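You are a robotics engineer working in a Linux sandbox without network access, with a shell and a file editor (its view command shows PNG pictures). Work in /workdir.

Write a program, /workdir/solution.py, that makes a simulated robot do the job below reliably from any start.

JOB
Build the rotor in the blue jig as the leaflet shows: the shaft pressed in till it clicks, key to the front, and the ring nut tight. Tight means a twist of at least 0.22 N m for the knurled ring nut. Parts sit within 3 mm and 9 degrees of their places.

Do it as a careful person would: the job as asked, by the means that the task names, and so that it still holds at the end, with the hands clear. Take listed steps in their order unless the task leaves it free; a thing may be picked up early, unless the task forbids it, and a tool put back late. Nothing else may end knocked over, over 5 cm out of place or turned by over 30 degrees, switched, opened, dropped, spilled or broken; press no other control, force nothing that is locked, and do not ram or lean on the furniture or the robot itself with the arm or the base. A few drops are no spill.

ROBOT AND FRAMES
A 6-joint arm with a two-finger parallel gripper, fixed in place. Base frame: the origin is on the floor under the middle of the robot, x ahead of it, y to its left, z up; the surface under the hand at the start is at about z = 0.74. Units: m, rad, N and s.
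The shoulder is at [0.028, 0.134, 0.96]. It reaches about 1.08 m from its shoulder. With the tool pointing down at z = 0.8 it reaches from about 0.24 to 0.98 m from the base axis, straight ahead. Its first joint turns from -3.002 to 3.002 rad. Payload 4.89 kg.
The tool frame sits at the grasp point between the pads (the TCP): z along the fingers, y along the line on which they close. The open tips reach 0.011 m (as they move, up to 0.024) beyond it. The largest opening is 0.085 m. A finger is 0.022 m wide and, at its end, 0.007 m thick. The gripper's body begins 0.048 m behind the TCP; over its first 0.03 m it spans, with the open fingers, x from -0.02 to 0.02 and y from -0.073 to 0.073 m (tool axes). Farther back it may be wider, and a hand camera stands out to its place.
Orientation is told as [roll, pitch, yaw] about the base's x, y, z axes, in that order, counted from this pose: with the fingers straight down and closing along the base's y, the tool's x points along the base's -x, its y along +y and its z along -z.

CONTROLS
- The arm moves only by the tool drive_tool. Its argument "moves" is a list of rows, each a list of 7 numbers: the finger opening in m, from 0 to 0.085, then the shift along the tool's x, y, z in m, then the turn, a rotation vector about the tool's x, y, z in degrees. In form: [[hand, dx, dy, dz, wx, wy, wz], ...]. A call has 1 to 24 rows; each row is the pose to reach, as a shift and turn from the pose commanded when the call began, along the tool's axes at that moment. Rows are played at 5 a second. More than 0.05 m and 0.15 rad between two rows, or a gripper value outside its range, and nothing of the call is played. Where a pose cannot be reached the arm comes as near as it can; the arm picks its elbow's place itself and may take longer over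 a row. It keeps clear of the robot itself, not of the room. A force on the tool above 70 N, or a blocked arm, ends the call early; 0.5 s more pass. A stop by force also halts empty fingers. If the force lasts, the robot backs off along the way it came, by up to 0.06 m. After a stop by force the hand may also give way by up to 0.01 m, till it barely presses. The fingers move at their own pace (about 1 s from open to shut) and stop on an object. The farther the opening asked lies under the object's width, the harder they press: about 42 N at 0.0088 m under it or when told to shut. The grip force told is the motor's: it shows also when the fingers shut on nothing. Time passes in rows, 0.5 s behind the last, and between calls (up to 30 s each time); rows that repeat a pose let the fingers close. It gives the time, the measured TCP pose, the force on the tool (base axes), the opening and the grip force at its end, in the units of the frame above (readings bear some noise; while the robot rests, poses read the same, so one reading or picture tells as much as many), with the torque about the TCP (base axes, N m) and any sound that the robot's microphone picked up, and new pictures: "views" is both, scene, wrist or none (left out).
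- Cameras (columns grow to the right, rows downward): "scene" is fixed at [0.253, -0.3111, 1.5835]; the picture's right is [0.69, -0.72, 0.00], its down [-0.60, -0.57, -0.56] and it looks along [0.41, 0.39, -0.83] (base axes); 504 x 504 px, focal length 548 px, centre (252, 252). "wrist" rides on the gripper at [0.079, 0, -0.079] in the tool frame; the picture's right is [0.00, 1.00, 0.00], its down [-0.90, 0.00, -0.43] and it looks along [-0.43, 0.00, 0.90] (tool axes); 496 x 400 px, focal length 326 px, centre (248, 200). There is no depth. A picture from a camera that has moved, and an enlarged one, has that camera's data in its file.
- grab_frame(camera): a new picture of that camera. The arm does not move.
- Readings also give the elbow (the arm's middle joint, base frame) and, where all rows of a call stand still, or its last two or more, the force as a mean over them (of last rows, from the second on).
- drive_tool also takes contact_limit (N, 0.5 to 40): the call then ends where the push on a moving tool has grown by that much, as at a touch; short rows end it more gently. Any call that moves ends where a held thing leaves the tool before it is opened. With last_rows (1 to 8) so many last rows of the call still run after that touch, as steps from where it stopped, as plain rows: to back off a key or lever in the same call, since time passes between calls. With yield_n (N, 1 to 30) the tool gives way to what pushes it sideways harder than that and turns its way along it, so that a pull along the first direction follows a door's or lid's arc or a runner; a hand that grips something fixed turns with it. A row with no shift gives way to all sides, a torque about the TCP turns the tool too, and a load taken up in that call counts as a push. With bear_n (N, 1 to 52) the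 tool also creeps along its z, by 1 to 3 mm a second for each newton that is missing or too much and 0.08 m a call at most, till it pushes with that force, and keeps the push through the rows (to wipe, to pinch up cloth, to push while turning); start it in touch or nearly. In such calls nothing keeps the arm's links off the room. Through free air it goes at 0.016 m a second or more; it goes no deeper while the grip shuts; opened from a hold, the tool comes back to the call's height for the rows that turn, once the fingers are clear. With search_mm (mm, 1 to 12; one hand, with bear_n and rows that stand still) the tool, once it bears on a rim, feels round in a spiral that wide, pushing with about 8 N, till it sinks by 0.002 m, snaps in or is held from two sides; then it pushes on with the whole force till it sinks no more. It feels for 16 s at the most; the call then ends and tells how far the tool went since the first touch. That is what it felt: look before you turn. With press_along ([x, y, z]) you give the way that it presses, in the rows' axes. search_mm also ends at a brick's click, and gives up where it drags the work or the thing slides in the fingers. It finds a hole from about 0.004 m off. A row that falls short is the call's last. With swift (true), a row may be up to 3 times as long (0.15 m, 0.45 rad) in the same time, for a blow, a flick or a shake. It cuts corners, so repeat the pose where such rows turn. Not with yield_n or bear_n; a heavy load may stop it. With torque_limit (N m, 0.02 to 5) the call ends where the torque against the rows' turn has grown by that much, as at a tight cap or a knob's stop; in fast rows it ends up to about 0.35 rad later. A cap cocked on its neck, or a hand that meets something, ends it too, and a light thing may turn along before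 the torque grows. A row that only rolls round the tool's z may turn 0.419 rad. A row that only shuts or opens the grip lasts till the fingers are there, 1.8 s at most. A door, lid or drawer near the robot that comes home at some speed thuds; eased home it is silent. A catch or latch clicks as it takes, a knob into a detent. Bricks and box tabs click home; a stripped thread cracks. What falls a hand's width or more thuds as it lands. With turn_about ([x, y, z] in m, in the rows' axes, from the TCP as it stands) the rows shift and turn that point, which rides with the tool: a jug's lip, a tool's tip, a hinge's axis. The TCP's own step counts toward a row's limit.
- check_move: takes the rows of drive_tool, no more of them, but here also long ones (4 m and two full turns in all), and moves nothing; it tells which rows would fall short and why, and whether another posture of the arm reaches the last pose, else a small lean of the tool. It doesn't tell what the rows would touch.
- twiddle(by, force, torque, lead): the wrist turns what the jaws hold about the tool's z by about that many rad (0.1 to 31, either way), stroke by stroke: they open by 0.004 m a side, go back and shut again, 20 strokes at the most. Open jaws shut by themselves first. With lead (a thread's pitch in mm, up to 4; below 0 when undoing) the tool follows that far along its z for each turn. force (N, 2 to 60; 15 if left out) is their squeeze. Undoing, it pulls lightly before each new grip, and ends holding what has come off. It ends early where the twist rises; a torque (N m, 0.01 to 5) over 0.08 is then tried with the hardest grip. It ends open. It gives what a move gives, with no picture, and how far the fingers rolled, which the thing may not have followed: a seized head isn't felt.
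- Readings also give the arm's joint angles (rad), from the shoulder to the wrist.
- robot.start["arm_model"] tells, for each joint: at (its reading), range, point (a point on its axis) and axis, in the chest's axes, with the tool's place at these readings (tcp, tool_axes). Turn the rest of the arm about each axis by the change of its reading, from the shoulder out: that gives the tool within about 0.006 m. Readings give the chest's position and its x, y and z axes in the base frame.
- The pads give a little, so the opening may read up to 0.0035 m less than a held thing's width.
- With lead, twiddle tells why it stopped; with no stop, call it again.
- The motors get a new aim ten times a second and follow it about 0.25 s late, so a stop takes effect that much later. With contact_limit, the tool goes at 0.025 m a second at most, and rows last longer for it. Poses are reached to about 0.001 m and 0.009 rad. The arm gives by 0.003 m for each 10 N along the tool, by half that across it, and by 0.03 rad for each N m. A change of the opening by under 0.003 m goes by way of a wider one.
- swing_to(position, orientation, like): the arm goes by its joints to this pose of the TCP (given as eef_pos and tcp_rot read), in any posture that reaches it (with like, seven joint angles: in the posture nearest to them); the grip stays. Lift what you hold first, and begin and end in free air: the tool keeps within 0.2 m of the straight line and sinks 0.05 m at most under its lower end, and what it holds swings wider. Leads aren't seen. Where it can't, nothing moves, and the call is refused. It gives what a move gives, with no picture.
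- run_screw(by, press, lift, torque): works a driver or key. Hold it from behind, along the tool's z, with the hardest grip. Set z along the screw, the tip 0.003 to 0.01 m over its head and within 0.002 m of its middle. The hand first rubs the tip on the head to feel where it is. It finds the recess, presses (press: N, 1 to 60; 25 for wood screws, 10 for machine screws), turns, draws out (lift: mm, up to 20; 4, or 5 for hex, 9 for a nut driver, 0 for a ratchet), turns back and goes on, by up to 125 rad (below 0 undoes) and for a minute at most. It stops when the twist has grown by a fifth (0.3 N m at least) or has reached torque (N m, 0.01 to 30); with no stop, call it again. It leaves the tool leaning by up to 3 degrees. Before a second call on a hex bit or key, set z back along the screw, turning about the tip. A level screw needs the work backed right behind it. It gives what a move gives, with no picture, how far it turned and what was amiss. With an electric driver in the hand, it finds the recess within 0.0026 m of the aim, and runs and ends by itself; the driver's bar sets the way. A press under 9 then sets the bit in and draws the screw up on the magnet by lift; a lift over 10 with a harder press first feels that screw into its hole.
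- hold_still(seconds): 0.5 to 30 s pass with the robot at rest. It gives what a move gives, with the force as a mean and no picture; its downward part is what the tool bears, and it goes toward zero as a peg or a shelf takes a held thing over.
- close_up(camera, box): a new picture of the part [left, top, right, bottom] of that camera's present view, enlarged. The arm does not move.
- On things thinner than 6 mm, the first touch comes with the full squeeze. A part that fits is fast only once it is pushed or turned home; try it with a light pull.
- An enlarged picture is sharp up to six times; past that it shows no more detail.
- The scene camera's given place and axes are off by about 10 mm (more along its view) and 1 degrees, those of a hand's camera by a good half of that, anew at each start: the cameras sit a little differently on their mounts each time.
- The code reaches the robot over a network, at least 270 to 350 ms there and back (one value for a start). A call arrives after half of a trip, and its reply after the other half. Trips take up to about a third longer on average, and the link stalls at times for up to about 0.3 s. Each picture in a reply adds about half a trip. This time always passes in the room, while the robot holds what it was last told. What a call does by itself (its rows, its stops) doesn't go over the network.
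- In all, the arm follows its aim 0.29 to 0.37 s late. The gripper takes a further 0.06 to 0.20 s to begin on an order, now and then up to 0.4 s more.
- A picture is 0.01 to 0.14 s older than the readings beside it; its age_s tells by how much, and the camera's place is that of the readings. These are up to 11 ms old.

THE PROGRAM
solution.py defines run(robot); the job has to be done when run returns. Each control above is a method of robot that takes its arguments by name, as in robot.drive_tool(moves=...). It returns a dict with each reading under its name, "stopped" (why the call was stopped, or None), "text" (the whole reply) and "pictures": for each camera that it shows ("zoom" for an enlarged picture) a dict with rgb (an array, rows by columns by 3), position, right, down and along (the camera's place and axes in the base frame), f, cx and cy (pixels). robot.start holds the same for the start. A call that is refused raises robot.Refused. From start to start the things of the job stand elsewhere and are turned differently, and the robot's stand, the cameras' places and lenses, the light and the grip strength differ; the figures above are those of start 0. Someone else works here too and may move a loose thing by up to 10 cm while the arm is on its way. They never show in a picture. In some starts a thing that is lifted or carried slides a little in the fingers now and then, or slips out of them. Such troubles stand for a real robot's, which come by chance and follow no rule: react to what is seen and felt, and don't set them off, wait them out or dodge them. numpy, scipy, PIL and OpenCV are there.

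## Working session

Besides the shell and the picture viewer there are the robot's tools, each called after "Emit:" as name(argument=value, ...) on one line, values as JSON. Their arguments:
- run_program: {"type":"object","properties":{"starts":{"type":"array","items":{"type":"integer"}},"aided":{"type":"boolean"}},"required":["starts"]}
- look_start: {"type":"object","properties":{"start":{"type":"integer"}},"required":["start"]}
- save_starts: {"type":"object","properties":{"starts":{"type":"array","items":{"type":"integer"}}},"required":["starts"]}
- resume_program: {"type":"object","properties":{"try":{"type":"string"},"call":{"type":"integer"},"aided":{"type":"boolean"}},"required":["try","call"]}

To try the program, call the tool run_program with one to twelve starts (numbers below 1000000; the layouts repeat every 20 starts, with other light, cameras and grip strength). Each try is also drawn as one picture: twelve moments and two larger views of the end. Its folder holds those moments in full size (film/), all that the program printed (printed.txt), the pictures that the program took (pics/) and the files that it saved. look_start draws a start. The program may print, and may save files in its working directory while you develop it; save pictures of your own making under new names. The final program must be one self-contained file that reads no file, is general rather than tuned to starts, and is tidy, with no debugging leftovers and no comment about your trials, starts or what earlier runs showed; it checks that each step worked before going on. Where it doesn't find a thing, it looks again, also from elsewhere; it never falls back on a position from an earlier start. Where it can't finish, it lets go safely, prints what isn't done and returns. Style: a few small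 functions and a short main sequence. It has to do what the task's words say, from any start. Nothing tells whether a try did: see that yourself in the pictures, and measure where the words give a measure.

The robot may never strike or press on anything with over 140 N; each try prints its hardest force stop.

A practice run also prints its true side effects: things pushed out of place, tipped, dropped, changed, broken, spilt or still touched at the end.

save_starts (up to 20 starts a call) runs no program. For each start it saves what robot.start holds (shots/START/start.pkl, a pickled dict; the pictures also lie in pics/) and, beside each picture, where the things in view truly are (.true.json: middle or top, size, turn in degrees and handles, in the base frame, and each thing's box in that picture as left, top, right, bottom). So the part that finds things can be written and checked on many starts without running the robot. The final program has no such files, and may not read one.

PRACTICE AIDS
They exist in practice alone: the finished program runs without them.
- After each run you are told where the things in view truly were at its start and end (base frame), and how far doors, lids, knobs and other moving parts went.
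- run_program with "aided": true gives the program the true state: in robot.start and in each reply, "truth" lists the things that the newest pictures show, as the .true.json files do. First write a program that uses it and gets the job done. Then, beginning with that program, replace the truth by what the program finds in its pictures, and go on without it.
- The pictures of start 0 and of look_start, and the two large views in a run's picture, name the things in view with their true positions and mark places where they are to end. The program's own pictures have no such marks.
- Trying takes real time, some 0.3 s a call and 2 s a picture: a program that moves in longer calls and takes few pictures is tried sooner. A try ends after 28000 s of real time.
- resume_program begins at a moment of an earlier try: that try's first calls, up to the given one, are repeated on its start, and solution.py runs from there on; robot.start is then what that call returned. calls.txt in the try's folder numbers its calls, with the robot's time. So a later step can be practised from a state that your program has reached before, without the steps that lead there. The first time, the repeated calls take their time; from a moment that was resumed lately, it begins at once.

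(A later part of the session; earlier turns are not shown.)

View /workdir/start0/pics/000_scene.png

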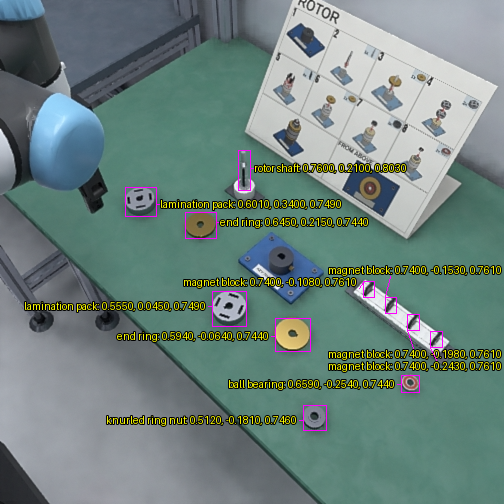

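```bash
cd /workdir && ls runs/007_start0 runs/007_start0/film | head -120; wc runs/007_start0/printed.txt; head -c 9000 runs/007_start0/printed.txt
```

```text
runs/007_start0:
calls.txt
film
film.png
fit001.jpg
fit002.jpg
fit003.jpg
fit004.jpg
fit005.jpg
fit006.jpg
fit007.jpg
fit008.jpg
fit009.jpg
fit010.jpg
fit011.jpg
fit012.jpg
fit013.jpg
fit014.jpg
fit015.jpg
fit016.jpg
fit017.jpg
fit018.jpg
fit019.jpg
fit020.jpg
fit021.jpg
fit022.jpg
fit023.jpg
fit024.jpg
fit025.jpg
fit026.jpg
fit027.jpg
fit028.jpg
fit029.jpg
fit030.jpg
fit031.jpg
fit032.jpg
fit033.jpg
fit034.jpg
fit035.jpg
fit036.jpg
fit037.jpg
fit038.jpg
fit039.jpg
fit040.jpg
fit041.jpg
fit042.jpg
fit043.jpg
fit044.jpg
fit045.jpg
fit046.jpg
fit047.jpg
fit048.jpg
fit049.jpg
fit050.jpg
fit051.jpg
fit052.jpg
fit053.jpg
fit054.jpg
fit055.jpg
fit056.jpg
fit057.jpg
fit058.jpg
fit059.jpg
fit060.jpg
fit061.jpg
fit062.jpg
fit063.jpg
pics
printed.txt
solution.py

runs/007_start0/film:
00_0s.png
01_30s.png
02_56s.png
03_87s.png
04_113s.png
05_143s.png
06_185s.png
07_232s.png
08_293s.png
09_387s.png
10_542s.png
11_691s.png
  455  6362 41317 runs/007_start0/printed.txt
   t=0.0 [450.8, 229.5, 1001.7, 0.0, 0.0, 0.0] F[0.7, 0.0, -0.4] M[0.01, 0.03, -0.03] w=85.4 g=0.0  
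blob tray [ 0.74 -0.19] [ 46. 201.] 0.92 [0.34 0.11] [-0.34  0.44  0.58]
blob ball bearing [ 0.66 -0.27] [27. 28.] 0.83 [0.56 0.09] [-0.35 -0.05  0.14]
blob ring nut [ 0.51 -0.2 ] [34. 36.] 0.78 [0.32 0.18] [-0.21  0.01  0.05]
blob end ring [ 0.59 -0.08] [62. 62.] 0.8 [ 0.49 -0.39] [-0.08  0.28  0.4 ]
blob jig [0.68 0.02] [ 93. 132.] 0.99 [0.01 0.46] [-0.53 -0.22 -0.02]
blob lamination pack [0.56 0.03] [60. 62.] 0.78 [0.33 0.16] [-0.59  0.3   0.35]
blob stand [0.77 0.21] [ 63. 124.] 0.46 [0.3  0.11] [-0.49 -0.05  0.51]
blob end ring [0.65 0.2 ] [60. 62.] 0.79 [ 0.5  -0.37] [-0.27 -0.18 -0.13]
blob other [0.84 0.27] [ 9. 21.] 0.6 [0.24 0.1 ] [-0.1   0.13  0.27]
blob lamination pack [0.61 0.33] [60. 60.] 0.78 [0.32 0.17] [-0.62  0.12  0.16]
blob stand [0.56 0.41] [ 48. 103.] 0.63 [0.29 0.14] [-1.58 -1.2  -0.94]
   t=1.4 [450.8, 229.5, 1001.7, 0.0, 0.0, 0.0] F[-0.5, -0.2, -0.8] M[-0.03, -0.02, 0.03] w=85.4 g=0.1  {'mean force': [0.28, 0.01, 0.01]}
   t=2.9 [450.0, 228.9, 1077.3, 0.0, -0.1, 0.0] F[-0.8, -0.5, -0.4] M[-0.01, -0.04, 0.03] w=85.4 g=0.1  
   t=5.5 [735.7, 275.5, 1075.9, -0.1, 24.9, 0.1] F[0.2, 0.3, 0.3] M[0.02, 0.04, 0.0] w=85.4 g=0.1  
   t=8.5 [733.5, -5.5, 1076.8, 0.1, 24.9, 0.2] F[-1.1, -1.6, -0.1] M[0.03, 0.02, -0.03] w=85.4 g=0.2  
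   t=11.6 [735.3, -284.6, 1077.7, 0.1, 24.8, 0.2] F[-0.3, -0.1, -0.8] M[-0.01, 0.03, -0.01] w=85.4 g=0.1  
blob jig [0.67 0.04] [ 88. 129.] 0.98 [0.12 0.37] [-0.47 -0.05  0.2 ]
blob lamination pack [0.55 0.04] [58. 58.] 0.79 [0.31 0.17] [-1.03  0.33  0.4 ]
blob stand [0.75 0.21] [46. 70.] 0.9 [0.32 0.12] [-0.17  0.29  0.55]
blob lamination pack [0.64 0.21] [60. 60.] 0.78 [ 0.33 -0.22] [-0.24  0.57  0.63]
blob lamination pack [0.59 0.34] [58. 58.] 0.79 [0.31 0.16] [-0.65  0.37  0.42]
blob tray [ 0.73 -0.17] [ 38. 196.] 0.96 [0.32 0.1 ] [-0.64  0.36  0.5 ]
blob ball bearing [ 0.65 -0.25] [27. 27.] 0.8 [0.5  0.09] [-0.53 -0.13  0.28]
blob ring nut [ 0.51 -0.18] [32. 37.] 0.75 [0.3 0.2] [-1.32 -0.38 -0.32]
blob end ring [ 0.59 -0.07] [58. 60.] 0.79 [ 0.38 -0.3 ] [-0.23  0.45  0.56]
blob jig [0.67 0.04] [ 88. 127.] 0.99 [0.14 0.36] [-0.24 -0.08  0.22]
blob lamination pack [0.55 0.04] [58. 58.] 0.79 [0.31 0.17] [-0.74  0.22  0.31]
blob end ring [0.64 0.2 ] [59. 59.] 0.78 [ 0.46 -0.39] [-0.05  0.33  0.48]
blob other [0.77 0.27] [10. 12.] 0.86 [0.28 0.12] [0.03 0.41 0.45]
blob tray [ 0.73 -0.18] [ 38. 196.] 0.99 [0.33 0.1 ] [-0.28  0.49  0.58]
blob ball bearing [ 0.65 -0.26] [27. 28.] 0.79 [0.4  0.06] [-0.29  0.09  0.53]
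blob ring nut [ 0.51 -0.19] [33. 34.] 0.75 [0.3  0.19] [-1.1  -0.41 -0.34]
blob end ring [ 0.59 -0.07] [58. 58.] 0.78 [ 0.48 -0.41] [-0.12  0.04  0.12]
things [('jig', [674, 35]), ('ball bearing', [653, -258]), ('lamination pack', [639, 213]), ('stand', [752, 207]), ('tray', [733, -183]), ('lamination pack', [595, 336]), ('end ring', [590, -67]), ('lamination pack', [548, 41]), ('ring nut', [511, -186]), ('other', [770, 268])]
   t=16.3 [644.5, 34.8, 909.4, 0.2, 0.1, -0.1] F[0.2, 1.0, 0.2] M[-0.01, 0.02, 0.02] w=85.4 g=0.2  {'mean force': [0.26, 0.5, -0.3]}
jig view [676.1, 35.2, 765.8, 0.2, -0.1, 179.8] 1.00
   t=21.8 [767.3, -39.6, 912.2, -0.2, 21.9, -0.2] F[-0.1, 0.5, -0.9] M[-0.02, -0.01, 0.02] w=85.4 g=0.0  {'mean force': [0.09, 0.01, 0.82]}
jig view [672.2, 35.1, 767.9, 0.2, -0.0, 179.9] 0.96
   t=25.2 [636.6, 110.4, 921.8, 0.1, -13.9, -0.2] F[0.5, 0.1, 0.5] M[0.01, -0.01, 0.0] w=85.4 g=0.0  {'mean force': [-0.21, 0.29, 0.18]}
jig view [678.3, 35.5, 765.2, 0.2, -0.1, 179.7] 0.98
   t=29.7 [607.1, 64.1, 930.8, 0.0, -0.1, 80.1] F[0.2, 0.6, -0.2] M[0.01, 0.03, -0.02] w=85.4 g=0.0  {'mean force': [-0.01, -0.07, -0.13]}
jig view [683.5, 34.7, 766.1, -0.1, 0.2, 179.8] 1.00
   t=35.9 [613.5, 6.6, 930.6, -0.0, -0.1, -80.2] F[0.4, -0.5, -0.3] M[0.03, -0.01, -0.03] w=85.4 g=0.1  
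   t=37.6 [613.5, 6.7, 930.6, 0.0, -0.1, -80.1] F[1.3, -0.3, 0.4] M[0.01, -0.03, 0.01] w=85.4 g=0.0  {'mean force': [0.25, 0.04, 0.19]}
jig view [675.0, 42.9, 765.5, 0.1, -0.3, 179.8] 0.94
   t=40.8 [730.1, 95.0, 902.9, 0.0, -0.1, -80.1] F[0.1, -0.4, -0.1] M[0.03, 0.01, -0.03] w=85.4 g=0.1  {'mean force': [0.44, 0.36, -0.18]}
jig view [675.0, 43.1, 766.2, 0.2, -0.4, 179.8] 0.96
mount [ 3.63  8.64 -7.48  1.8   2.9   0.75] jig [680.0, 39.6, 776.1, 0.0, -0.0, 179.9] rms 0.37
camera [-78.6, -0.0, 78.8, 154.6, 0.0, 90.0] bias [ 0.48 -0.37 -0.67] res 0.10
   t=40.8 [730.6, 94.6, 902.2, 0.0, -0.1, -80.1] F[0.1, -0.4, -0.1] M[0.03, 0.01, -0.03] w=85.4 g=0.1  {'mean force': [0.44, 0.36, -0.18]}
blob jig [0.68 0.04] [ 89. 130.] 0.99 [0.12 0.37] [-0.47 -0.05  0.16]
blob lamination pack [0.55 0.04] [60. 60.] 0.78 [0.31 0.17] [-1.07  0.33  0.4 ]
blob stand [0.76 0.21] [45. 72.] 0.95 [0.32 0.12] [-0.18  0.3   0.55]
blob lamination pack [0.65 0.22] [60. 62.] 0.79 [ 0.33 -0.22] [-0.23  0.57  0.63]
blob lamination pack [0.6  0.34] [60. 60.] 0.79 [0.31 0.16] [-0.67  0.37  0.43]
blob tray [ 0.74 -0.17] [ 38. 198.] 1.0 [0.32 0.1 ] [-0.65  0.36  0.5 ]
blob ball bearing [ 0.66 -0.25] [27. 28.] 0.77 [0.49 0.09] [-0.54 -0.14  0.3 ]
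blob ring nut [ 0.52 -0.18] [33. 37.] 0.76 [0.3 0.2] [-1.33 -0.39 -0.31]
blob end ring [ 0.6  -0.06] [60. 60.] 0.79 [ 0.38 -0.31] [-0.24  0.46  0.55]
blob jig [0.68 0.04] [ 90. 129.] 0.99 [0.14 0.36] [-0.24 -0.08  0.27]
blob lamination pack [0.55 0.05] [58. 60.] 0.79 [0.31 0.17] [-0.73  0.22  0.31]
blob end ring [0.65 0.21] [60. 60.] 0.79 [ 0.46 -0.39] [-0.04  0.33  0.48]
blob other [0.78 0.28] [10. 14.] 0.79 [0.28 0.12] [0.03 0.4  0.45]
blob tray [ 0.74 -0.18] [ 39. 200.] 0.96 [0.33 0.1 ] [-0.24  0.49  0.58]
blob ball bearing [ 0.66 -0.25] [28. 28.] 0.77 [0.4  0.06] [-0.33  0.11  0.55]
blob ring nut [ 0.52 -0.18] [32. 37.] 0.75 [0.3  0.19] [-1.12 -0.41 -0.34]
blob end ring [ 0.6  -0.07] [58. 60.] 0.8 [ 0.48 -0.41] [-0.14  0.04  0.11]
things [('jig', [681, 40]), ('ball bearing', [660, -253]), ('stand', [761, 211]), ('lamination pack', [646, 216]), ('tray', [741, -176]), ('lamination pack', [601, 342]), ('end ring', [596, -63]), ('lamination pack', [554, 47]), ('ring nut', [515, -181]), ('other', [779, 278])]
   t=43.3 [730.4, 94.5, 915.5, 0.0, -0.1, -80.1] F[0.7, 0.1, -0.3] M[0.02, 0.02, -0.01] w=85.4 g=0.0  
   t=46.5 [761.1, 210.8, 915.9, 0.1, 0.0, 0.2] F[0.1, 0.6, -0.8] M[0.03, 0.02, 0.01] w=85.4 g=0.1  
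fit001 find shaft: [760.0, 209.8, 857.1, 0.0, -0.0, -140.2] share 0.83
grip [760.0, 209.8, 859.3, 0.0, 0.0, 39.8] clearance 1.000
   t=49.7 [760.2, 209.0, 915.7, 0.1, 0.0, 39.8] F[1.2, 0.4, -0.6] M[0.0, 0.03, -0.02] w=22.4 g=0.0  
   t=50.9 [759.6, 208.2, 893.6, 0.2, 0.0, 39.7] F[-0.6, 0.4, -0.3] M[-0.01, -0.01, 0.03] w=22.4 g=0.0  
fit002 near shaft: [760.1, 209.5, 857.1, 0.0, -0.0, -140.1] share 0.92
   t=53.9 [760.5, 210.3, 859.5, 0.2, 0.0, 40.1] F[-1.0, -0.4, 0.1] M[0.01, -0.03, -0.01] w=22.4 g=0.0  
   t=55.7 [760.6, 210.1, 859.9, 0.1, 0.0, 40.2] F[0.6, -0.7, 1.5] M[0.01, -0.06, 0.01] w=9.8 g=42.0  {'mean force': [0.2, -0.11, -0.06]}
   t=57.1 [759.8, 209.7, 906.4, 0.2, 0.0, 40.3] F[0.0, -0.5, -1.3] M[0.02, -0.01, -0.03] w=9.8 g=41.6  
   t=59.3 [681.2, 40.7, 906.0, 0.2, 0.0, 0.4] F[-1.0, 0.1, -0.6] M[0.01, -0.04, 0.02] w=9.8 g=41.7  
   t=60.5 [681.2, 40.8, 896.5, 0.2, 0.0, 0.5] F[0.1, 0.6, -1.9] M[-0.02, -0.01, -0.04] w=9.8 g=41.5  
fit003 held shaft [0.1, 0.2, -4.3, 0.3, -0.3, 179.8] was [-0.8, 0.0, -2.8, 0.1, 0.0, 179.7]: [681.4, 41.3, 892.0, 0.1, -0.4, -179.8] share 0.86
   t=62.4 [681.1, 39.3, 896.1, 0.2, 0.0, -0.1] F[0.5, -0.2, -1.1] M[0.02, 0.0, -0.03] w=9.8 g=41.5  
   t=63.7 [681.1, 39.6, 895.2, 0.2, 0.0, 0.0] F[0.1, 0.3, -1.3] M[0.01, 0.03, -0.03] w=9.8 g=42.1  
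   t=65.0 [680.4, 38.9, 895.9, -0.2, -0.3, 0.5] F[-0.4, 0.8, -2.1] M[0.0, 0.01, -0.01] w=9.8 g=42.0  
   t=69.0 [681.0, 39.6, 871.1, -0.1, 0.0, 0.5] F[0.0, 0.7, -3.0] M[-0.04, 0.02, 0.04] w=9.8 g=41.3 stopped in row 14: the force on the tool changed by as much as was ask {'heard': 'snap', 'stopped in row 14': "the force on the tool changed by as much as was asked; the commanded pose now lies on the row's line, as far along as the tool got"}
short by 1.1
   t=71.8 [681.0, 39.5, 871.0, 0.1, -0.2, 0.6] F[-3.2, 4.4, 12.5] M[0.06, 0.05, 0.02] w=9.8 g=41.4  {'mean force': [-3.85, 4.41, 12.91]}
short by 1.0
   t=74.6 [681.1, 39.5, 870.6, 0.1, -0.2, 0.5] F[-6.4, 5.2, 23.5] M[0.07, 0.14, -0.03] w=9.8 g=42.1  {'mean force': [-5.93, 5.33, 22.29]}
short by 0.6
   t=77.4 [681.3, 39.5, 870.0, -0.2, -0.4, 0.2] F[-7.8, 3.7, 39.1] M[0.19, 0.22, -0.01] w=9.8 g=41.6  {'mean force': [-7.91, 4.39, 37.06]}
short by -0.0
   t=78.6 [681.3, 39.5, 870.0, -0.2, -0.5, 0.2] F[-8.0, 4.3, 36.4] M[0.11, 0.17, 0.0] w=9.8 g=42.2  
   t=81.1 [681.2, 39.6, 870.1, -0.1, -0.3, 0.2] F[0.2, -0.5, 0.3] M[0.0, -0.01, 0.02] w=22.3 g=0.1  {'mean force': [-0.18, 0.04, 0.08]}
   t=82.3 [680.4, 38.9, 896.7, -0.1, -0.4, 0.2] F[0.1, -0.4, -0.2] M[0.04, -0.03, 0.0] w=22.3 g=0.0  
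fit004 seated [-1.0, -0.2, -0.3, 0.0, -0.3, 0.3]: [681.0, 39.8, 866.9, 0.0, -0.3, -179.8] share 0
```

```bash
cd /workdir && tail -c +9000 runs/007_start0/printed.txt | grep -v '^blob' | cut -c1-230 | sed -e "s/{'mean force': /mf/" | head -150
```

```text
0.93
   t=84.4 [680.7, 38.7, 915.4, -0.1, -0.4, 0.2] F[-0.1, -0.3, 1.1] M[0.0, 0.03, 0.0] w=22.3 g=0.0  
   t=86.7 [596.1, -63.0, 916.6, -0.2, 0.4, 0.2] F[0.5, 0.0, 0.5] M[-0.03, -0.02, 0.04] w=85.1 g=0.1  
fit005 find end ring: [593.8, -64.3, 748.0, -0.0, 0.0, -74.8] share 1.00
grip [593.8, -64.3, 760.9, 0.0, 0.0, 55.0] clearance 0.049
   t=90.3 [595.0, -64.3, 916.2, 0.1, 0.4, 55.1] F[0.3, 0.0, 0.6] M[0.0, -0.01, 0.01] w=70.3 g=0.0  
   t=92.1 [594.0, -64.9, 780.1, 0.2, 0.4, 55.0] F[0.2, 0.0, -0.5] M[0.0, 0.01, -0.01] w=70.2 g=0.0  
fit006 near end ring: [593.9, -65.6, 748.0, -0.0, 0.0, -73.8] share 0.64
   t=94.5 [594.2, -65.9, 761.5, 0.1, 0.0, 55.9] F[0.1, -0.7, 0.2] M[0.07, -0.03, -0.02] w=70.2 g=0.0  
   t=96.5 [594.1, -65.9, 761.7, 0.1, 0.0, 55.9] F[0.1, -0.2, 0.7] M[0.02, -0.02, 0.03] w=57.7 g=40.7  mf[-0.07, 0.02, 0.22]}
   t=98.5 [592.8, -65.1, 905.5, 0.1, 0.0, 55.9] F[-0.2, 0.2, -1.8] M[0.02, 0.0, -0.03] w=57.7 g=40.5  
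   t=102.5 [679.5, 38.9, 905.5, 0.1, -0.1, -50.4] F[0.1, -0.4, -1.9] M[0.02, 0.04, -0.01] w=57.7 g=40.3  
   t=103.7 [679.3, 38.8, 896.0, 0.1, 0.0, -50.3] F[0.9, 0.0, -1.7] M[0.01, 0.01, 0.05] w=57.7 g=40.8  
fit007 held end ring [1.2, 0.1, -15.3, -0.0, -0.2, -130.9] was [0.1, 0.0, -13.7, 0.0, -0.0, -129.7]: [680.4, 38.0, 880.6, 0.0, -0.2, 178.8] share 0.87
   t=105.5 [679.4, 41.7, 896.2, 0.1, 0.0, -49.3] F[0.4, 0.1, -2.3] M[-0.01, -0.02, -0.01] w=57.7 g=40.4  
   t=106.8 [679.5, 40.2, 896.8, 0.1, 0.0, -49.3] F[-0.3, -0.6, -1.7] M[0.01, -0.02, 0.02] w=57.7 g=41.2  
   t=108.0 [678.9, 39.7, 896.2, 0.1, -0.6, -49.3] F[-0.8, -0.1, -1.7] M[0.03, 0.0, 0.01] w=57.7 g=41.1  
   t=112.8 [679.2, 40.7, 822.4, 0.4, -0.5, -49.3] F[1.9, 2.0, -0.9] M[0.06, -0.06, -0.01] w=57.7 g=40.4  
short by 17.0 / 0.2
   t=114.6 [678.2, 39.8, 822.4, 0.4, -0.5, -49.3] F[0.4, -1.2, -0.3] M[-0.01, 0.0, 0.0] w=69.9 g=0.1  mf[0.65, 0.47, -0.03]}
   t=116.3 [678.4, 39.9, 915.2, 0.5, -0.5, -49.3] F[1.2, -0.2, 0.7] M[-0.04, -0.03, 0.01] w=69.9 g=0.1  
fit008 seated [0.1, -0.7, 1.2, 0.0, -0.0, 1.0]: [679.9, 40.3, 791.3, 0.0, -0.0, -179.2] share 0.73
   t=119.3 [553.1, 45.9, 913.9, -0.2, -0.5, -0.0] F[-0.2, 0.2, -0.2] M[0.01, 0.0, 0.03] w=85.0 g=0.0  
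fit009 find lamination pack: [554.2, 44.5, 758.0, 0.0, -0.0, 157.9] share 1.00
grip [554.2, 44.5, 764.7, 0.0, 0.0, -5.0] clearance 0.016
   t=122.0 [553.8, 43.7, 913.5, -0.2, -0.5, -4.8] F[0.1, 0.1, -0.7] M[-0.02, -0.02, -0.04] w=69.8 g=0.0  
   t=123.7 [553.6, 43.1, 788.7, -0.2, -0.4, -4.8] F[0.6, -0.3, 0.3] M[0.01, -0.01, -0.01] w=69.8 g=0.1  
fit010 near lamination pack: [553.7, 44.5, 758.0, 0.0, -0.0, 157.9] share 0.57
   t=126.2 [554.8, 45.1, 764.7, 0.1, -0.1, -5.3] F[-0.4, 0.5, -0.6] M[-0.01, 0.02, 0.01] w=69.8 g=0.1  
   t=128.3 [554.8, 44.9, 764.9, 0.1, 0.0, -5.3] F[-0.6, 0.1, 0.8] M[-0.07, -0.05, -0.02] w=57.8 g=41.2  mf[0.16, -0.33, 0.07]}
   t=130.2 [554.1, 45.0, 908.3, 0.2, 0.1, -5.3] F[0.6, 0.3, -1.9] M[0.01, 0.02, 0.02] w=57.8 g=41.4  
   t=131.8 [682.9, 39.1, 907.8, 0.4, 0.2, 16.6] F[-0.3, -0.1, -2.6] M[0.05, 0.01, 0.0] w=57.8 g=41.5  
   t=133.1 [682.2, 39.7, 898.0, 0.4, 0.1, 16.5] F[-0.2, 0.8, -2.2] M[0.02, -0.03, 0.0] w=57.8 g=41.8  
fit011 held lamination pack [0.4, 0.1, -8.4, 0.1, -0.2, 163.2] was [-1.0, 0.0, -6.9, 0.1, 0.0, 163.2]: [682.3, 40.0, 889.6, -0.2, -0.5, 179.7] share 0.96
   t=134.9 [679.9, 39.0, 898.9, -0.1, -0.1, 16.5] F[0.3, -0.3, -2.8] M[0.0, -0.02, 0.02] w=57.8 g=42.0  
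   t=136.1 [678.9, 39.6, 899.8, 0.2, -0.5, 16.5] F[-0.2, 0.2, -3.3] M[0.04, 0.02, 0.03] w=57.8 g=41.5  
   t=137.4 [679.3, 39.6, 900.3, -0.1, -0.1, 17.2] F[0.8, 0.6, -2.2] M[0.02, 0.01, 0.0] w=57.8 g=41.6  
   t=142.4 [679.6, 39.2, 822.5, 0.0, 0.0, 17.1] F[0.2, -0.4, -2.9] M[0.02, 0.0, 0.01] w=57.8 g=41.3  
short by 6.1 / 0.3
   t=144.1 [679.6, 39.2, 822.5, 0.0, 0.0, 17.2] F[-0.2, 0.4, -0.4] M[0.01, 0.0, 0.0] w=70.3 g=0.1  mf[-0.02, -0.1, -0.61]}
   t=145.7 [679.3, 40.0, 914.9, -0.1, -0.1, 17.2] F[0.7, 0.6, 0.5] M[0.02, 0.01, 0.01] w=70.3 g=0.1  
fit012 seated [0.2, 0.1, 0.8, 0.0, -0.0, 0.4]: [679.8, 39.5, 808.9, 0.0, -0.0, -179.7] share 0.84
   t=149.0 [645.2, 214.9, 915.3, -0.0, 0.3, 0.5] F[0.2, -0.1, 0.2] M[0.01, 0.02, 0.05] w=85.2 g=0.0  
fit013 find lamination pack: [641.3, 214.9, 758.0, 0.0, 0.0, -132.7] share 0.24
   t=152.4 [597.9, 340.9, 914.4, -0.0, 0.3, 0.4] F[0.6, 0.4, 0.7] M[-0.05, 0.01, 0.02] w=85.2 g=0.1  
fit014 find lamination pack: [600.9, 339.9, 758.0, 0.0, 0.0, 11.2] share 0.99
grip [600.9, 339.9, 764.7, 0.0, 0.0, -85.0] clearance 0.029
   t=156.7 [599.1, 339.8, 914.9, -0.1, 0.0, -84.6] F[0.7, 0.9, -0.1] M[-0.01, -0.01, -0.03] w=70.4 g=0.1  
   t=158.4 [598.2, 338.7, 789.8, -0.1, 0.0, -84.5] F[0.2, -0.6, -0.5] M[0.03, 0.01, 0.02] w=70.4 g=0.1  
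fit015 near lamination pack: [601.6, 341.2, 758.0, 0.0, 0.0, 11.2] share 0.49
   t=160.6 [600.4, 339.1, 915.3, 0.0, 0.0, -84.5] F[-0.9, -0.6, 0.1] M[-0.01, -0.03, 0.01] w=70.4 g=0.0  
   t=164.1 [646.0, 215.3, 914.8, -0.1, 0.3, 0.3] F[-0.5, -0.2, -1.0] M[-0.02, 0.01, -0.03] w=85.3 g=0.0  
fit016 find lamination pack: [641.3, 214.9, 758.0, 0.0, 0.0, -133.6] share 0.25
   t=166.6 [599.1, 341.9, 914.9, -0.3, 0.2, 0.2] F[-0.3, 0.8, 0.0] M[0.0, -0.01, 0.0] w=85.3 g=0.1  
fit017 find lamination pack: [601.0, 339.9, 758.0, 0.0, 0.0, 11.2] share 0.99
grip [601.0, 339.9, 764.7, 0.0, 0.0, -85.0] clearance 0.029
   t=171.0 [600.0, 340.0, 915.1, -0.2, 0.0, -84.8] F[0.5, 0.9, -0.4] M[0.01, -0.03, -0.01] w=70.2 g=0.0  
   t=172.6 [600.0, 338.4, 790.8, -0.2, 0.0, -84.8] F[0.6, 0.6, -0.5] M[0.02, -0.04, -0.01] w=70.2 g=0.1  
fit018 near lamination pack: [601.8, 341.2, 758.0, 0.0, 0.0, 11.3] share 0.46
   t=174.8 [599.0, 339.1, 916.2, -0.1, 0.0, -84.8] F[-0.5, 0.0, 0.8] M[0.06, 0.0, -0.01] w=70.2 g=0.0  
   t=178.2 [645.9, 216.1, 915.1, 0.2, 0.1, 0.4] F[-0.6, -0.2, 0.7] M[-0.01, 0.0, 0.01] w=85.3 g=0.0  
fit019 find lamination pack: [641.5, 214.7, 758.0, 0.0, 0.0, -135.4] share 0.26
   t=180.7 [599.5, 341.9, 915.2, -0.0, 0.1, 0.3] F[-0.9, -0.2, -0.4] M[0.01, -0.03, -0.01] w=85.3 g=0.1  
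fit020 find lamination pack: [600.6, 339.8, 758.0, 0.0, 0.0, 11.2] share 0.99
grip [600.6, 339.8, 764.7, 0.0, 0.0, -85.0] clearance 0.028
   t=184.9 [599.2, 339.8, 915.5, 0.1, 0.1, -84.8] F[-0.7, 0.4, 0.6] M[0.02, -0.01, 0.01] w=70.5 g=0.1  
   t=186.6 [598.7, 339.5, 789.4, -0.0, 0.1, -84.7] F[-0.6, -0.5, 1.1] M[0.0, 0.0, -0.01] w=70.5 g=0.1  
fit021 near lamination pack: [601.7, 341.0, 758.0, 0.0, 0.0, 11.3] share 0.45
   t=188.9 [598.4, 338.4, 914.5, 0.1, 0.1, -84.7] F[-0.1, -0.9, -0.2] M[-0.03, -0.03, -0.01] w=70.5 g=0.1  
   t=192.4 [645.7, 216.1, 915.3, 0.1, 0.1, 0.4] F[0.5, 0.1, -0.4] M[-0.03, 0.03, 0.02] w=85.3 g=0.1  
fit022 find lamination pack: [641.1, 214.6, 758.0, 0.0, 0.0, -133.4] share 0.23
   t=194.9 [598.7, 341.7, 914.5, -0.1, 0.0, 0.3] F[-0.1, 0.1, -0.7] M[0.0, 0.01, -0.02] w=85.3 g=0.0  
fit023 find lamination pack: [600.7, 339.8, 758.0, 0.0, 0.0, 11.2] share 0.99
grip [600.7, 339.8, 764.7, 0.0, 0.0, -85.0] clearance 0.029
   t=199.1 [599.0, 339.5, 915.2, 0.0, 0.1, -84.8] F[0.8, -1.1, -0.6] M[0.03, -0.02, -0.03] w=70.1 g=0.0  
   t=200.8 [599.1, 339.1, 789.5, -0.1, 0.0, -84.7] F[0.3, -0.1, 0.2] M[0.02, -0.02, 0.04] w=70.1 g=0.0  
fit024 near lamination pack: [602.0, 341.0, 758.0, 0.0, 0.0, 11.3] share 0.50
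   t=203.6 [601.8, 341.7, 765.5, -0.1, 0.1, -84.7] F[0.2, -0.2, -1.1] M[-0.01, -0.02, -0.01] w=70.1 g=0.0  
   t=205.6 [601.7, 341.6, 765.6, -0.1, 0.1, -84.7] F[-0.9, -0.5, 1.3] M[0.04, 0.06, 0.0] w=57.6 g=41.0  mf[-0.03, -0.07, 0.48]}
   t=207.5 [600.6, 341.3, 909.0, -0.1, 0.1, -84.7] F[0.6, -0.1, -3.4] M[0.04, 0.02, -0.04] w=57.6 g=41.4  
   t=213.0 [675.5, 51.8, 909.6, -0.4, 0.2, 76.5] F[-0.1, 0.5, -3.0] M[0.03, -0.01, -0.02] w=57.6 g=40.9  
   t=214.2 [679.6, 38.9, 909.2, -0.1, 0.1, 83.8] F[0.7, -1.5, -3.0] M[0.0, 0.01, 0.01] w=57.6 g=41.7  
   t=215.5 [679.9, 39.5, 899.4, -0.1, 0.1, 83.7] F[0.3, 0.1, -2.5] M[-0.01, 0.02, -0.01] w=57.6 g=40.9  
fit025 held lamination pack [1.5, 0.1, -9.1, 0.0, 0.1, 95.9] was [0.7, 0.0, -7.6, -0.1, -0.1, 96.0]: [679.8, 40.9, 890.4, 0.0, 0.0, 179.6] share 0.99
   t=217.3 [679.8, 37.7, 900.4, -0.1, 0.1, 84.2] F[-0.5, 0.9, -2.2] M[0.01, 0.02, -0.01] w=57.6 g=41.3  
   t=218.6 [679.9, 37.7, 900.5, 0.3, -0.2, 84.2] F[0.2, -0.7, -2.8] M[0.0, -0.01, 0.03] w=57.6 g=41.4  
   t=219.9 [680.1, 37.6, 899.7, 0.3, -0.2, 83.7] F[1.0, 0.3, -3.3] M[0.02, 0.02, 0.0] w=57.6 g=41.2  
   t=224.3 [680.7, 38.1, 835.6, 0.1, -0.1, 83.7] F[-1.2, 0.3, 4.2] M[0.0, 0.06, -0.03] w=57.6 g=41.3  
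short by 0.4 / 2.4
   t=226.4 [680.7, 38.2, 835.7, 0.1, -0.1, 83.7] F[0.3, 0.1, -0.3] M[-0.02, -0.02, -0.02] w=69.9 g=0.0  mf[-0.2, 0.0, -0.48]}
   t=227.9 [679.9, 38.7, 914.4, 0.1, -0.1, 83.7] F[-0.5, 0.8, -0.3] M[-0.02, -0.01, 0.0] w=69.9 g=0.1  
fit026 seated [-0.3, 0.1, 0.7, -0.0, 0.0, -0.2]: [680.3, 39.5, 826.8, 0.0, -0.0, 179.6] share 0.88
   t=232.0 [740.4, -176.5, 915.9, 0.2, 0.1, -0.5] F[0.1, -0.1, -0.1] M[0.01, 0.04, 0.01] w=85.2 g=0.0  
tray dark [-67. -66. -65. -64. -63. -22. -21. -20. -19.  21.  22.  23.  24.  65.  66.  67.  68.] min 58 med 184
fit027 find magnet: [739.6, -242.5, 778.5, 0.0, 0.0, 88.4] share 1.00
grip [739.6, -242.5, 788.7, 0.0, 0.0, 88.4] clearance 0.001
   t=236.1 [738.2, -242.9, 914.7, 0.0, -0.2, 88.4] F[0.7, -0.4, 0.2] M[0.02, 0.03, -0.02] w=30.6 g=0.1  
   t=237.7 [737.9, -242.2, 814.7, 0.1, -0.1, 88.3] F[-0.2, 0.5, 0.2] M[-0.01, 0.03, 0.01] w=30.6 g=0.1  
fit028 near magnet: [740.2, -243.7, 778.5, 0.0, -0.0, 90.0] share 0.66
   t=240.5 [740.8, -244.1, 788.4, -0.3, 0.2, 89.8] F[-0.3, 0.6, -0.4] M[0.0, -0.02, 0.0] w=30.6 g=0.2  
   t=242.5 [740.8, -244.1, 788.4, -0.3, 0.2, 89.8] F[-0.5, 0.9, 0.0] M[-0.01, -0.03, 0.04] w=18.1 g=42.1  mf[0.11, -0.09, 0.11]}
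   t=244.3 [740.7, -243.6, 927.4, -0.3, 0.2, 89.8] F[-0.8, -0.3, -0.6] M[0.0, 0.0, 0.02] w=18.1 g=41.5  
   t=246.8 [694.1, 55.0, 927.5, -0.6, 0.3, 44.4] F[0.4, 0.2, 0.0] M[0.0, 0.0, -0.02] w=18.1 g=41.4  
   t=248.1 [694.1, 54.9, 917.5, -0.5, 0.3, 44.4] F[-0.2, 0.8, -0.3] M[0.01, -0.02, 0.0] w=18.1 g=42.1  
fit029 held magnet [0.6, 2.1, -10.9, -0.1, -0.1, -0.3] was [0.4, 0.0, -9.9, 0.3, -0.2, 0.2]: [693.0, 57.0, 906.6, -0.6, 0.1, 44.2] share 0.60
   t=249.9 [695.7, 53.4, 917.4, -0.5, 0.3, 44.4] F[-0.2, 0.5, 0.1] M[0.02, 0.0, 0.01] w=18.1 g=41.9  
   t=251.2 [695.0, 54.1, 918.7, -0.0, -0.3, 44.4] F[0.2, 0.2, -0.9] M[0.0, 0.0, 0.0] w=18.1 g=42.1  
   t=252.5 [694.2, 53.4, 917.6, -0.5, 0.3, 44.5] F[-0.4, 0.3, -0.7] M[-0.01, -0.03, 0.01] w=18.1 g=41.9  
   t=253.7 [694.2, 53.7, 875.6, -0.5, 0.3, 44.5] F[0.2, 0.6, 0.4] M[0.03, -0.02, -0.02] w=18.1 g=41.8  
   t=254.9 [694.3, 53.6, 875.0, -0.0, 0.2, 44.4] F[0.3, 0.8, 0.1] M[0.0, -0.01, -0.01] w=18.1 g=42.3  
   t=256.2 [695.1, 54.4, 873.6, -0.5, 0.3, 44.5] F[0.0, 0.2, 0.1] M[0.03, -0.01, 0.02] w=18.1 g=41.8  
   t=257.4 [695.3, 54.6, 875.6, -0.0, 0.2, 44.0] F[-1.3, 0.6, 0.3] M[-0.03, -0.03, -0.01] w=18.1 g=41.6  
   t=260.9 [695.0, 53.8, 852.7, -0.2, 0.3, 44.1] F[0.1, -1.1, 2.1] M[-0.07, 0.02, 0.03] w=18.1 g=41.4  
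short by 1.2
   t=262.5 [694.9, 54.3, 851.3, -0.2, 0.0, 44.1] F[0.9, -0.3, -0.5] M[-0.04, -0.02, 0.0] w=30.8 g=0.1  mf[-0.24, -0.25, 0.2]}
   t=263.9 [693.8, 53.5, 914.9, -0.2, 0.0, 44.1] F[-1.1, -0.4, -0.4] M[-0.01, 0.0, 0.0] w=30.8 g=0.1  
   t=266.6 [740.6, -176.5, 913.8, 0.5, 0.1, -0.4] F[0.8, 0.3, 0.0] M[0.02, 0.0, 0.02] w=85.2 g=0.1  
tray dark [-22. -21. -20. -19.  21.  22.  23.  24.  64.  65.  66.  67.  68.] min 62 med 191
fit030 find magnet: [739.5, -197.7, 778.5, 0.0, 0.0, 89.5] share 0.98
grip [739.5, -197.7, 788.7, 0.0, 0.0, -90.5] clearance 0.001
   t=270.9 [739.3, -198.3, 914.3, 0.0, 0.3, -90.8] F[-0.2, 0.0, 0.3] M[0.0, 0.01, -0.01] w=30.4 g=0.2  
   t=272.5 [739.3, -197.6, 813.9, -0.1, 0.2, -90.7] F[0.6, -0.1, -0.5] M[-0.04, 0.0, 0.05] w=30.4 g=0.1  
fit031 near magnet: [740.2, -197.3, 778.5, 0.0, 0.0, 90.2] share 0.66
   t=275.4 [739.8, -197.9, 789.0, 0.1, 0.0, -89.8] F[0.4, -0.6, 0.5] M[0.0, -0.02, -0.01] w=30.4 g=0.1  
   t=277.2 [739.8, -198.0, 789.1, 0.1, 0.1, -89.8] F[0.2, 0.0, -0.3] M[0.0, -0.01, 0.0] w=18.1 g=42.0  mf[0.05, 0.05, 0.1]}
   t=279.0 [739.6, -197.8, 929.8, 0.0, 0.1, -89.8] F[0.3, -0.6, 0.1] M[-0.02, 0.02, -0.03] w=18.1 g=41.8  
   t=281.2 [694.6, 24.1, 928.7, 0.0, -0.2, -45.3] F[0.9, -0.3, -0.3] M[-0.02, 0.01, -0.01] w=18.1 g=42.0  
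   t=282.5 [695.0, 23.7, 919.3, 0.0, -0.2, -45.4] F[0.0, 0.3, -0.7] M[-0.03, -0.02, 0.0] w=18.1 g=42.1  
fit032 held magnet [4.2, -0.1, -17.6, 0.8, -2.4, 179.2] was [-0.7, 0.0, -10.6, 0.1, 0.1, 179.9]: [698.2, 20.7, 901.3, 0.9, -2.2, 133.9] share 0.66
   t=284.4 [694.7, 24.2, 918.2, 0.0, 0.3, -45.4] F[-0.6, 0.4, -0.7] M[0.0, 0.03, -0.03] w=18.1 g=41.3  
   t=285.6 [695.3, 24.6, 918.8, 0.0, 0.3, -45.4] F[-0.2, 0.0, 1.2] M[-0.03, -0.02, -0.03] w=18.1 g=41.4  
   t=286.8 [695.6, 24.2, 919.0, 0.4, -0.1, -45.0] F[0.2, 0.4, 0.2] M[-0.01, 0.02, -0.02] w=18.1 g=41.7  
   t=288.0 [695.3, 24.1, 875.9, 0.3, 0.0, -45.0] F[0.6, 0.8, -0.8] M[0.02, -0.01, 0.02] w=18.1 g=41.9  
   t=289.2 [695.2, 24.3, 876.3, 0.3, 0.0, -45.5] F[0.5, 0.4, -0.6] M[-0.01, 0.0, -0.03] w=18.1 g=41.8  
   t=292.6 [695.3, 24.4, 852.1, 0.3, 0.0, -45.5] F[0.3, 0.2, -0.4] M[0.0, 0.0, -0.01] w=18.1 g=41.7  
short by -0.1
   t=294.5 [695.4, 24.4, 852.1, -0.2, 0.0, -45.5] F[-0.5, -0.5, -0.5] M[0.01, 0.0, -0.02] w=29.4 g=0.0  mf[-0.03, -0.04, 0.02]}
   t=296.0 [695.8, 24.4, 914.5, -0.2, 0.0, -45.5] F[1.4, 0.8, 0.4] M[0.01, 0.01, 0.01] w=29.4 g=0.0  
   t=298.9 [741.6, -176.5, 914.7, 0.2, 0.0, -0.4] F[-0.1, -0.8, -0.8] M[0.03, 0.0, -0.07] w=85.1 g=0.1  
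tray dark [21. 22. 23. 24. 64. 65. 66. 67. 68. 69.] min 59 med 190
fit033 find magnet: [736.6, -153.1, 778.5, 0.0, -0.0, 90.1] share 0.70
grip [736.6, -153.1, 788.7, 0.0, 0.0, -89.9] clearance 0.001
   t=303.2 [737.1, -153.2, 914.6, 0.0, -0.1, -89.8] F[0.1, -0.5, -0.1] M[0.02, 0.03, 0.01] w=29.6 g=0.0  
   t=304.8 [736.0, -153.4, 814.9, 0.0, -0.1, -89.7] F[0.4, -0.4, -0.2] M[0.0, 0.01, 0.0] w=29.6 g=0.1  
fit034 near magnet: [740.5, -152.0, 778.5, -0.0, -0.0, 90.1] share 0.70
   t=307.7 [741.2, -151.0, 787.9, -0.1, -0.1, -90.3] F[1.2, 0.3, 0.8] M[0.03, -0.01, -0.05] w=29.6 g=0.1  
   t=309.7 [741.2, -151.1, 788.1, -0.1, -0.1, -90.3] F[0.7, -0.1, 0.2] M[-0.04, -0.01, -0.01] w=18.0 g=41.6  mf[0.06, 0.17, 0.23]}
   t=311.5 [741.8, -151.3, 928.0, -0.1, -0.1, -90.3] F[-0.5, -0.2, 0.2] M[-0.02, -0.01, 0.01] w=18.0 g=41.6  
   t=313.8 [666.5, 55.5, 928.1, -0.2, -0.2, -46.2] F[-0.6, -0.1, -0.1] M[-0.06, 0.01, -0.01] w=18.0 g=41.5  
   t=315.0 [666.7, 55.4, 918.6, -0.2, -0.2, -46.3] F[-0.3, -0.6, -0.2] M[-0.02, 0.0, 0.0] w=18.0 g=42.0  
```

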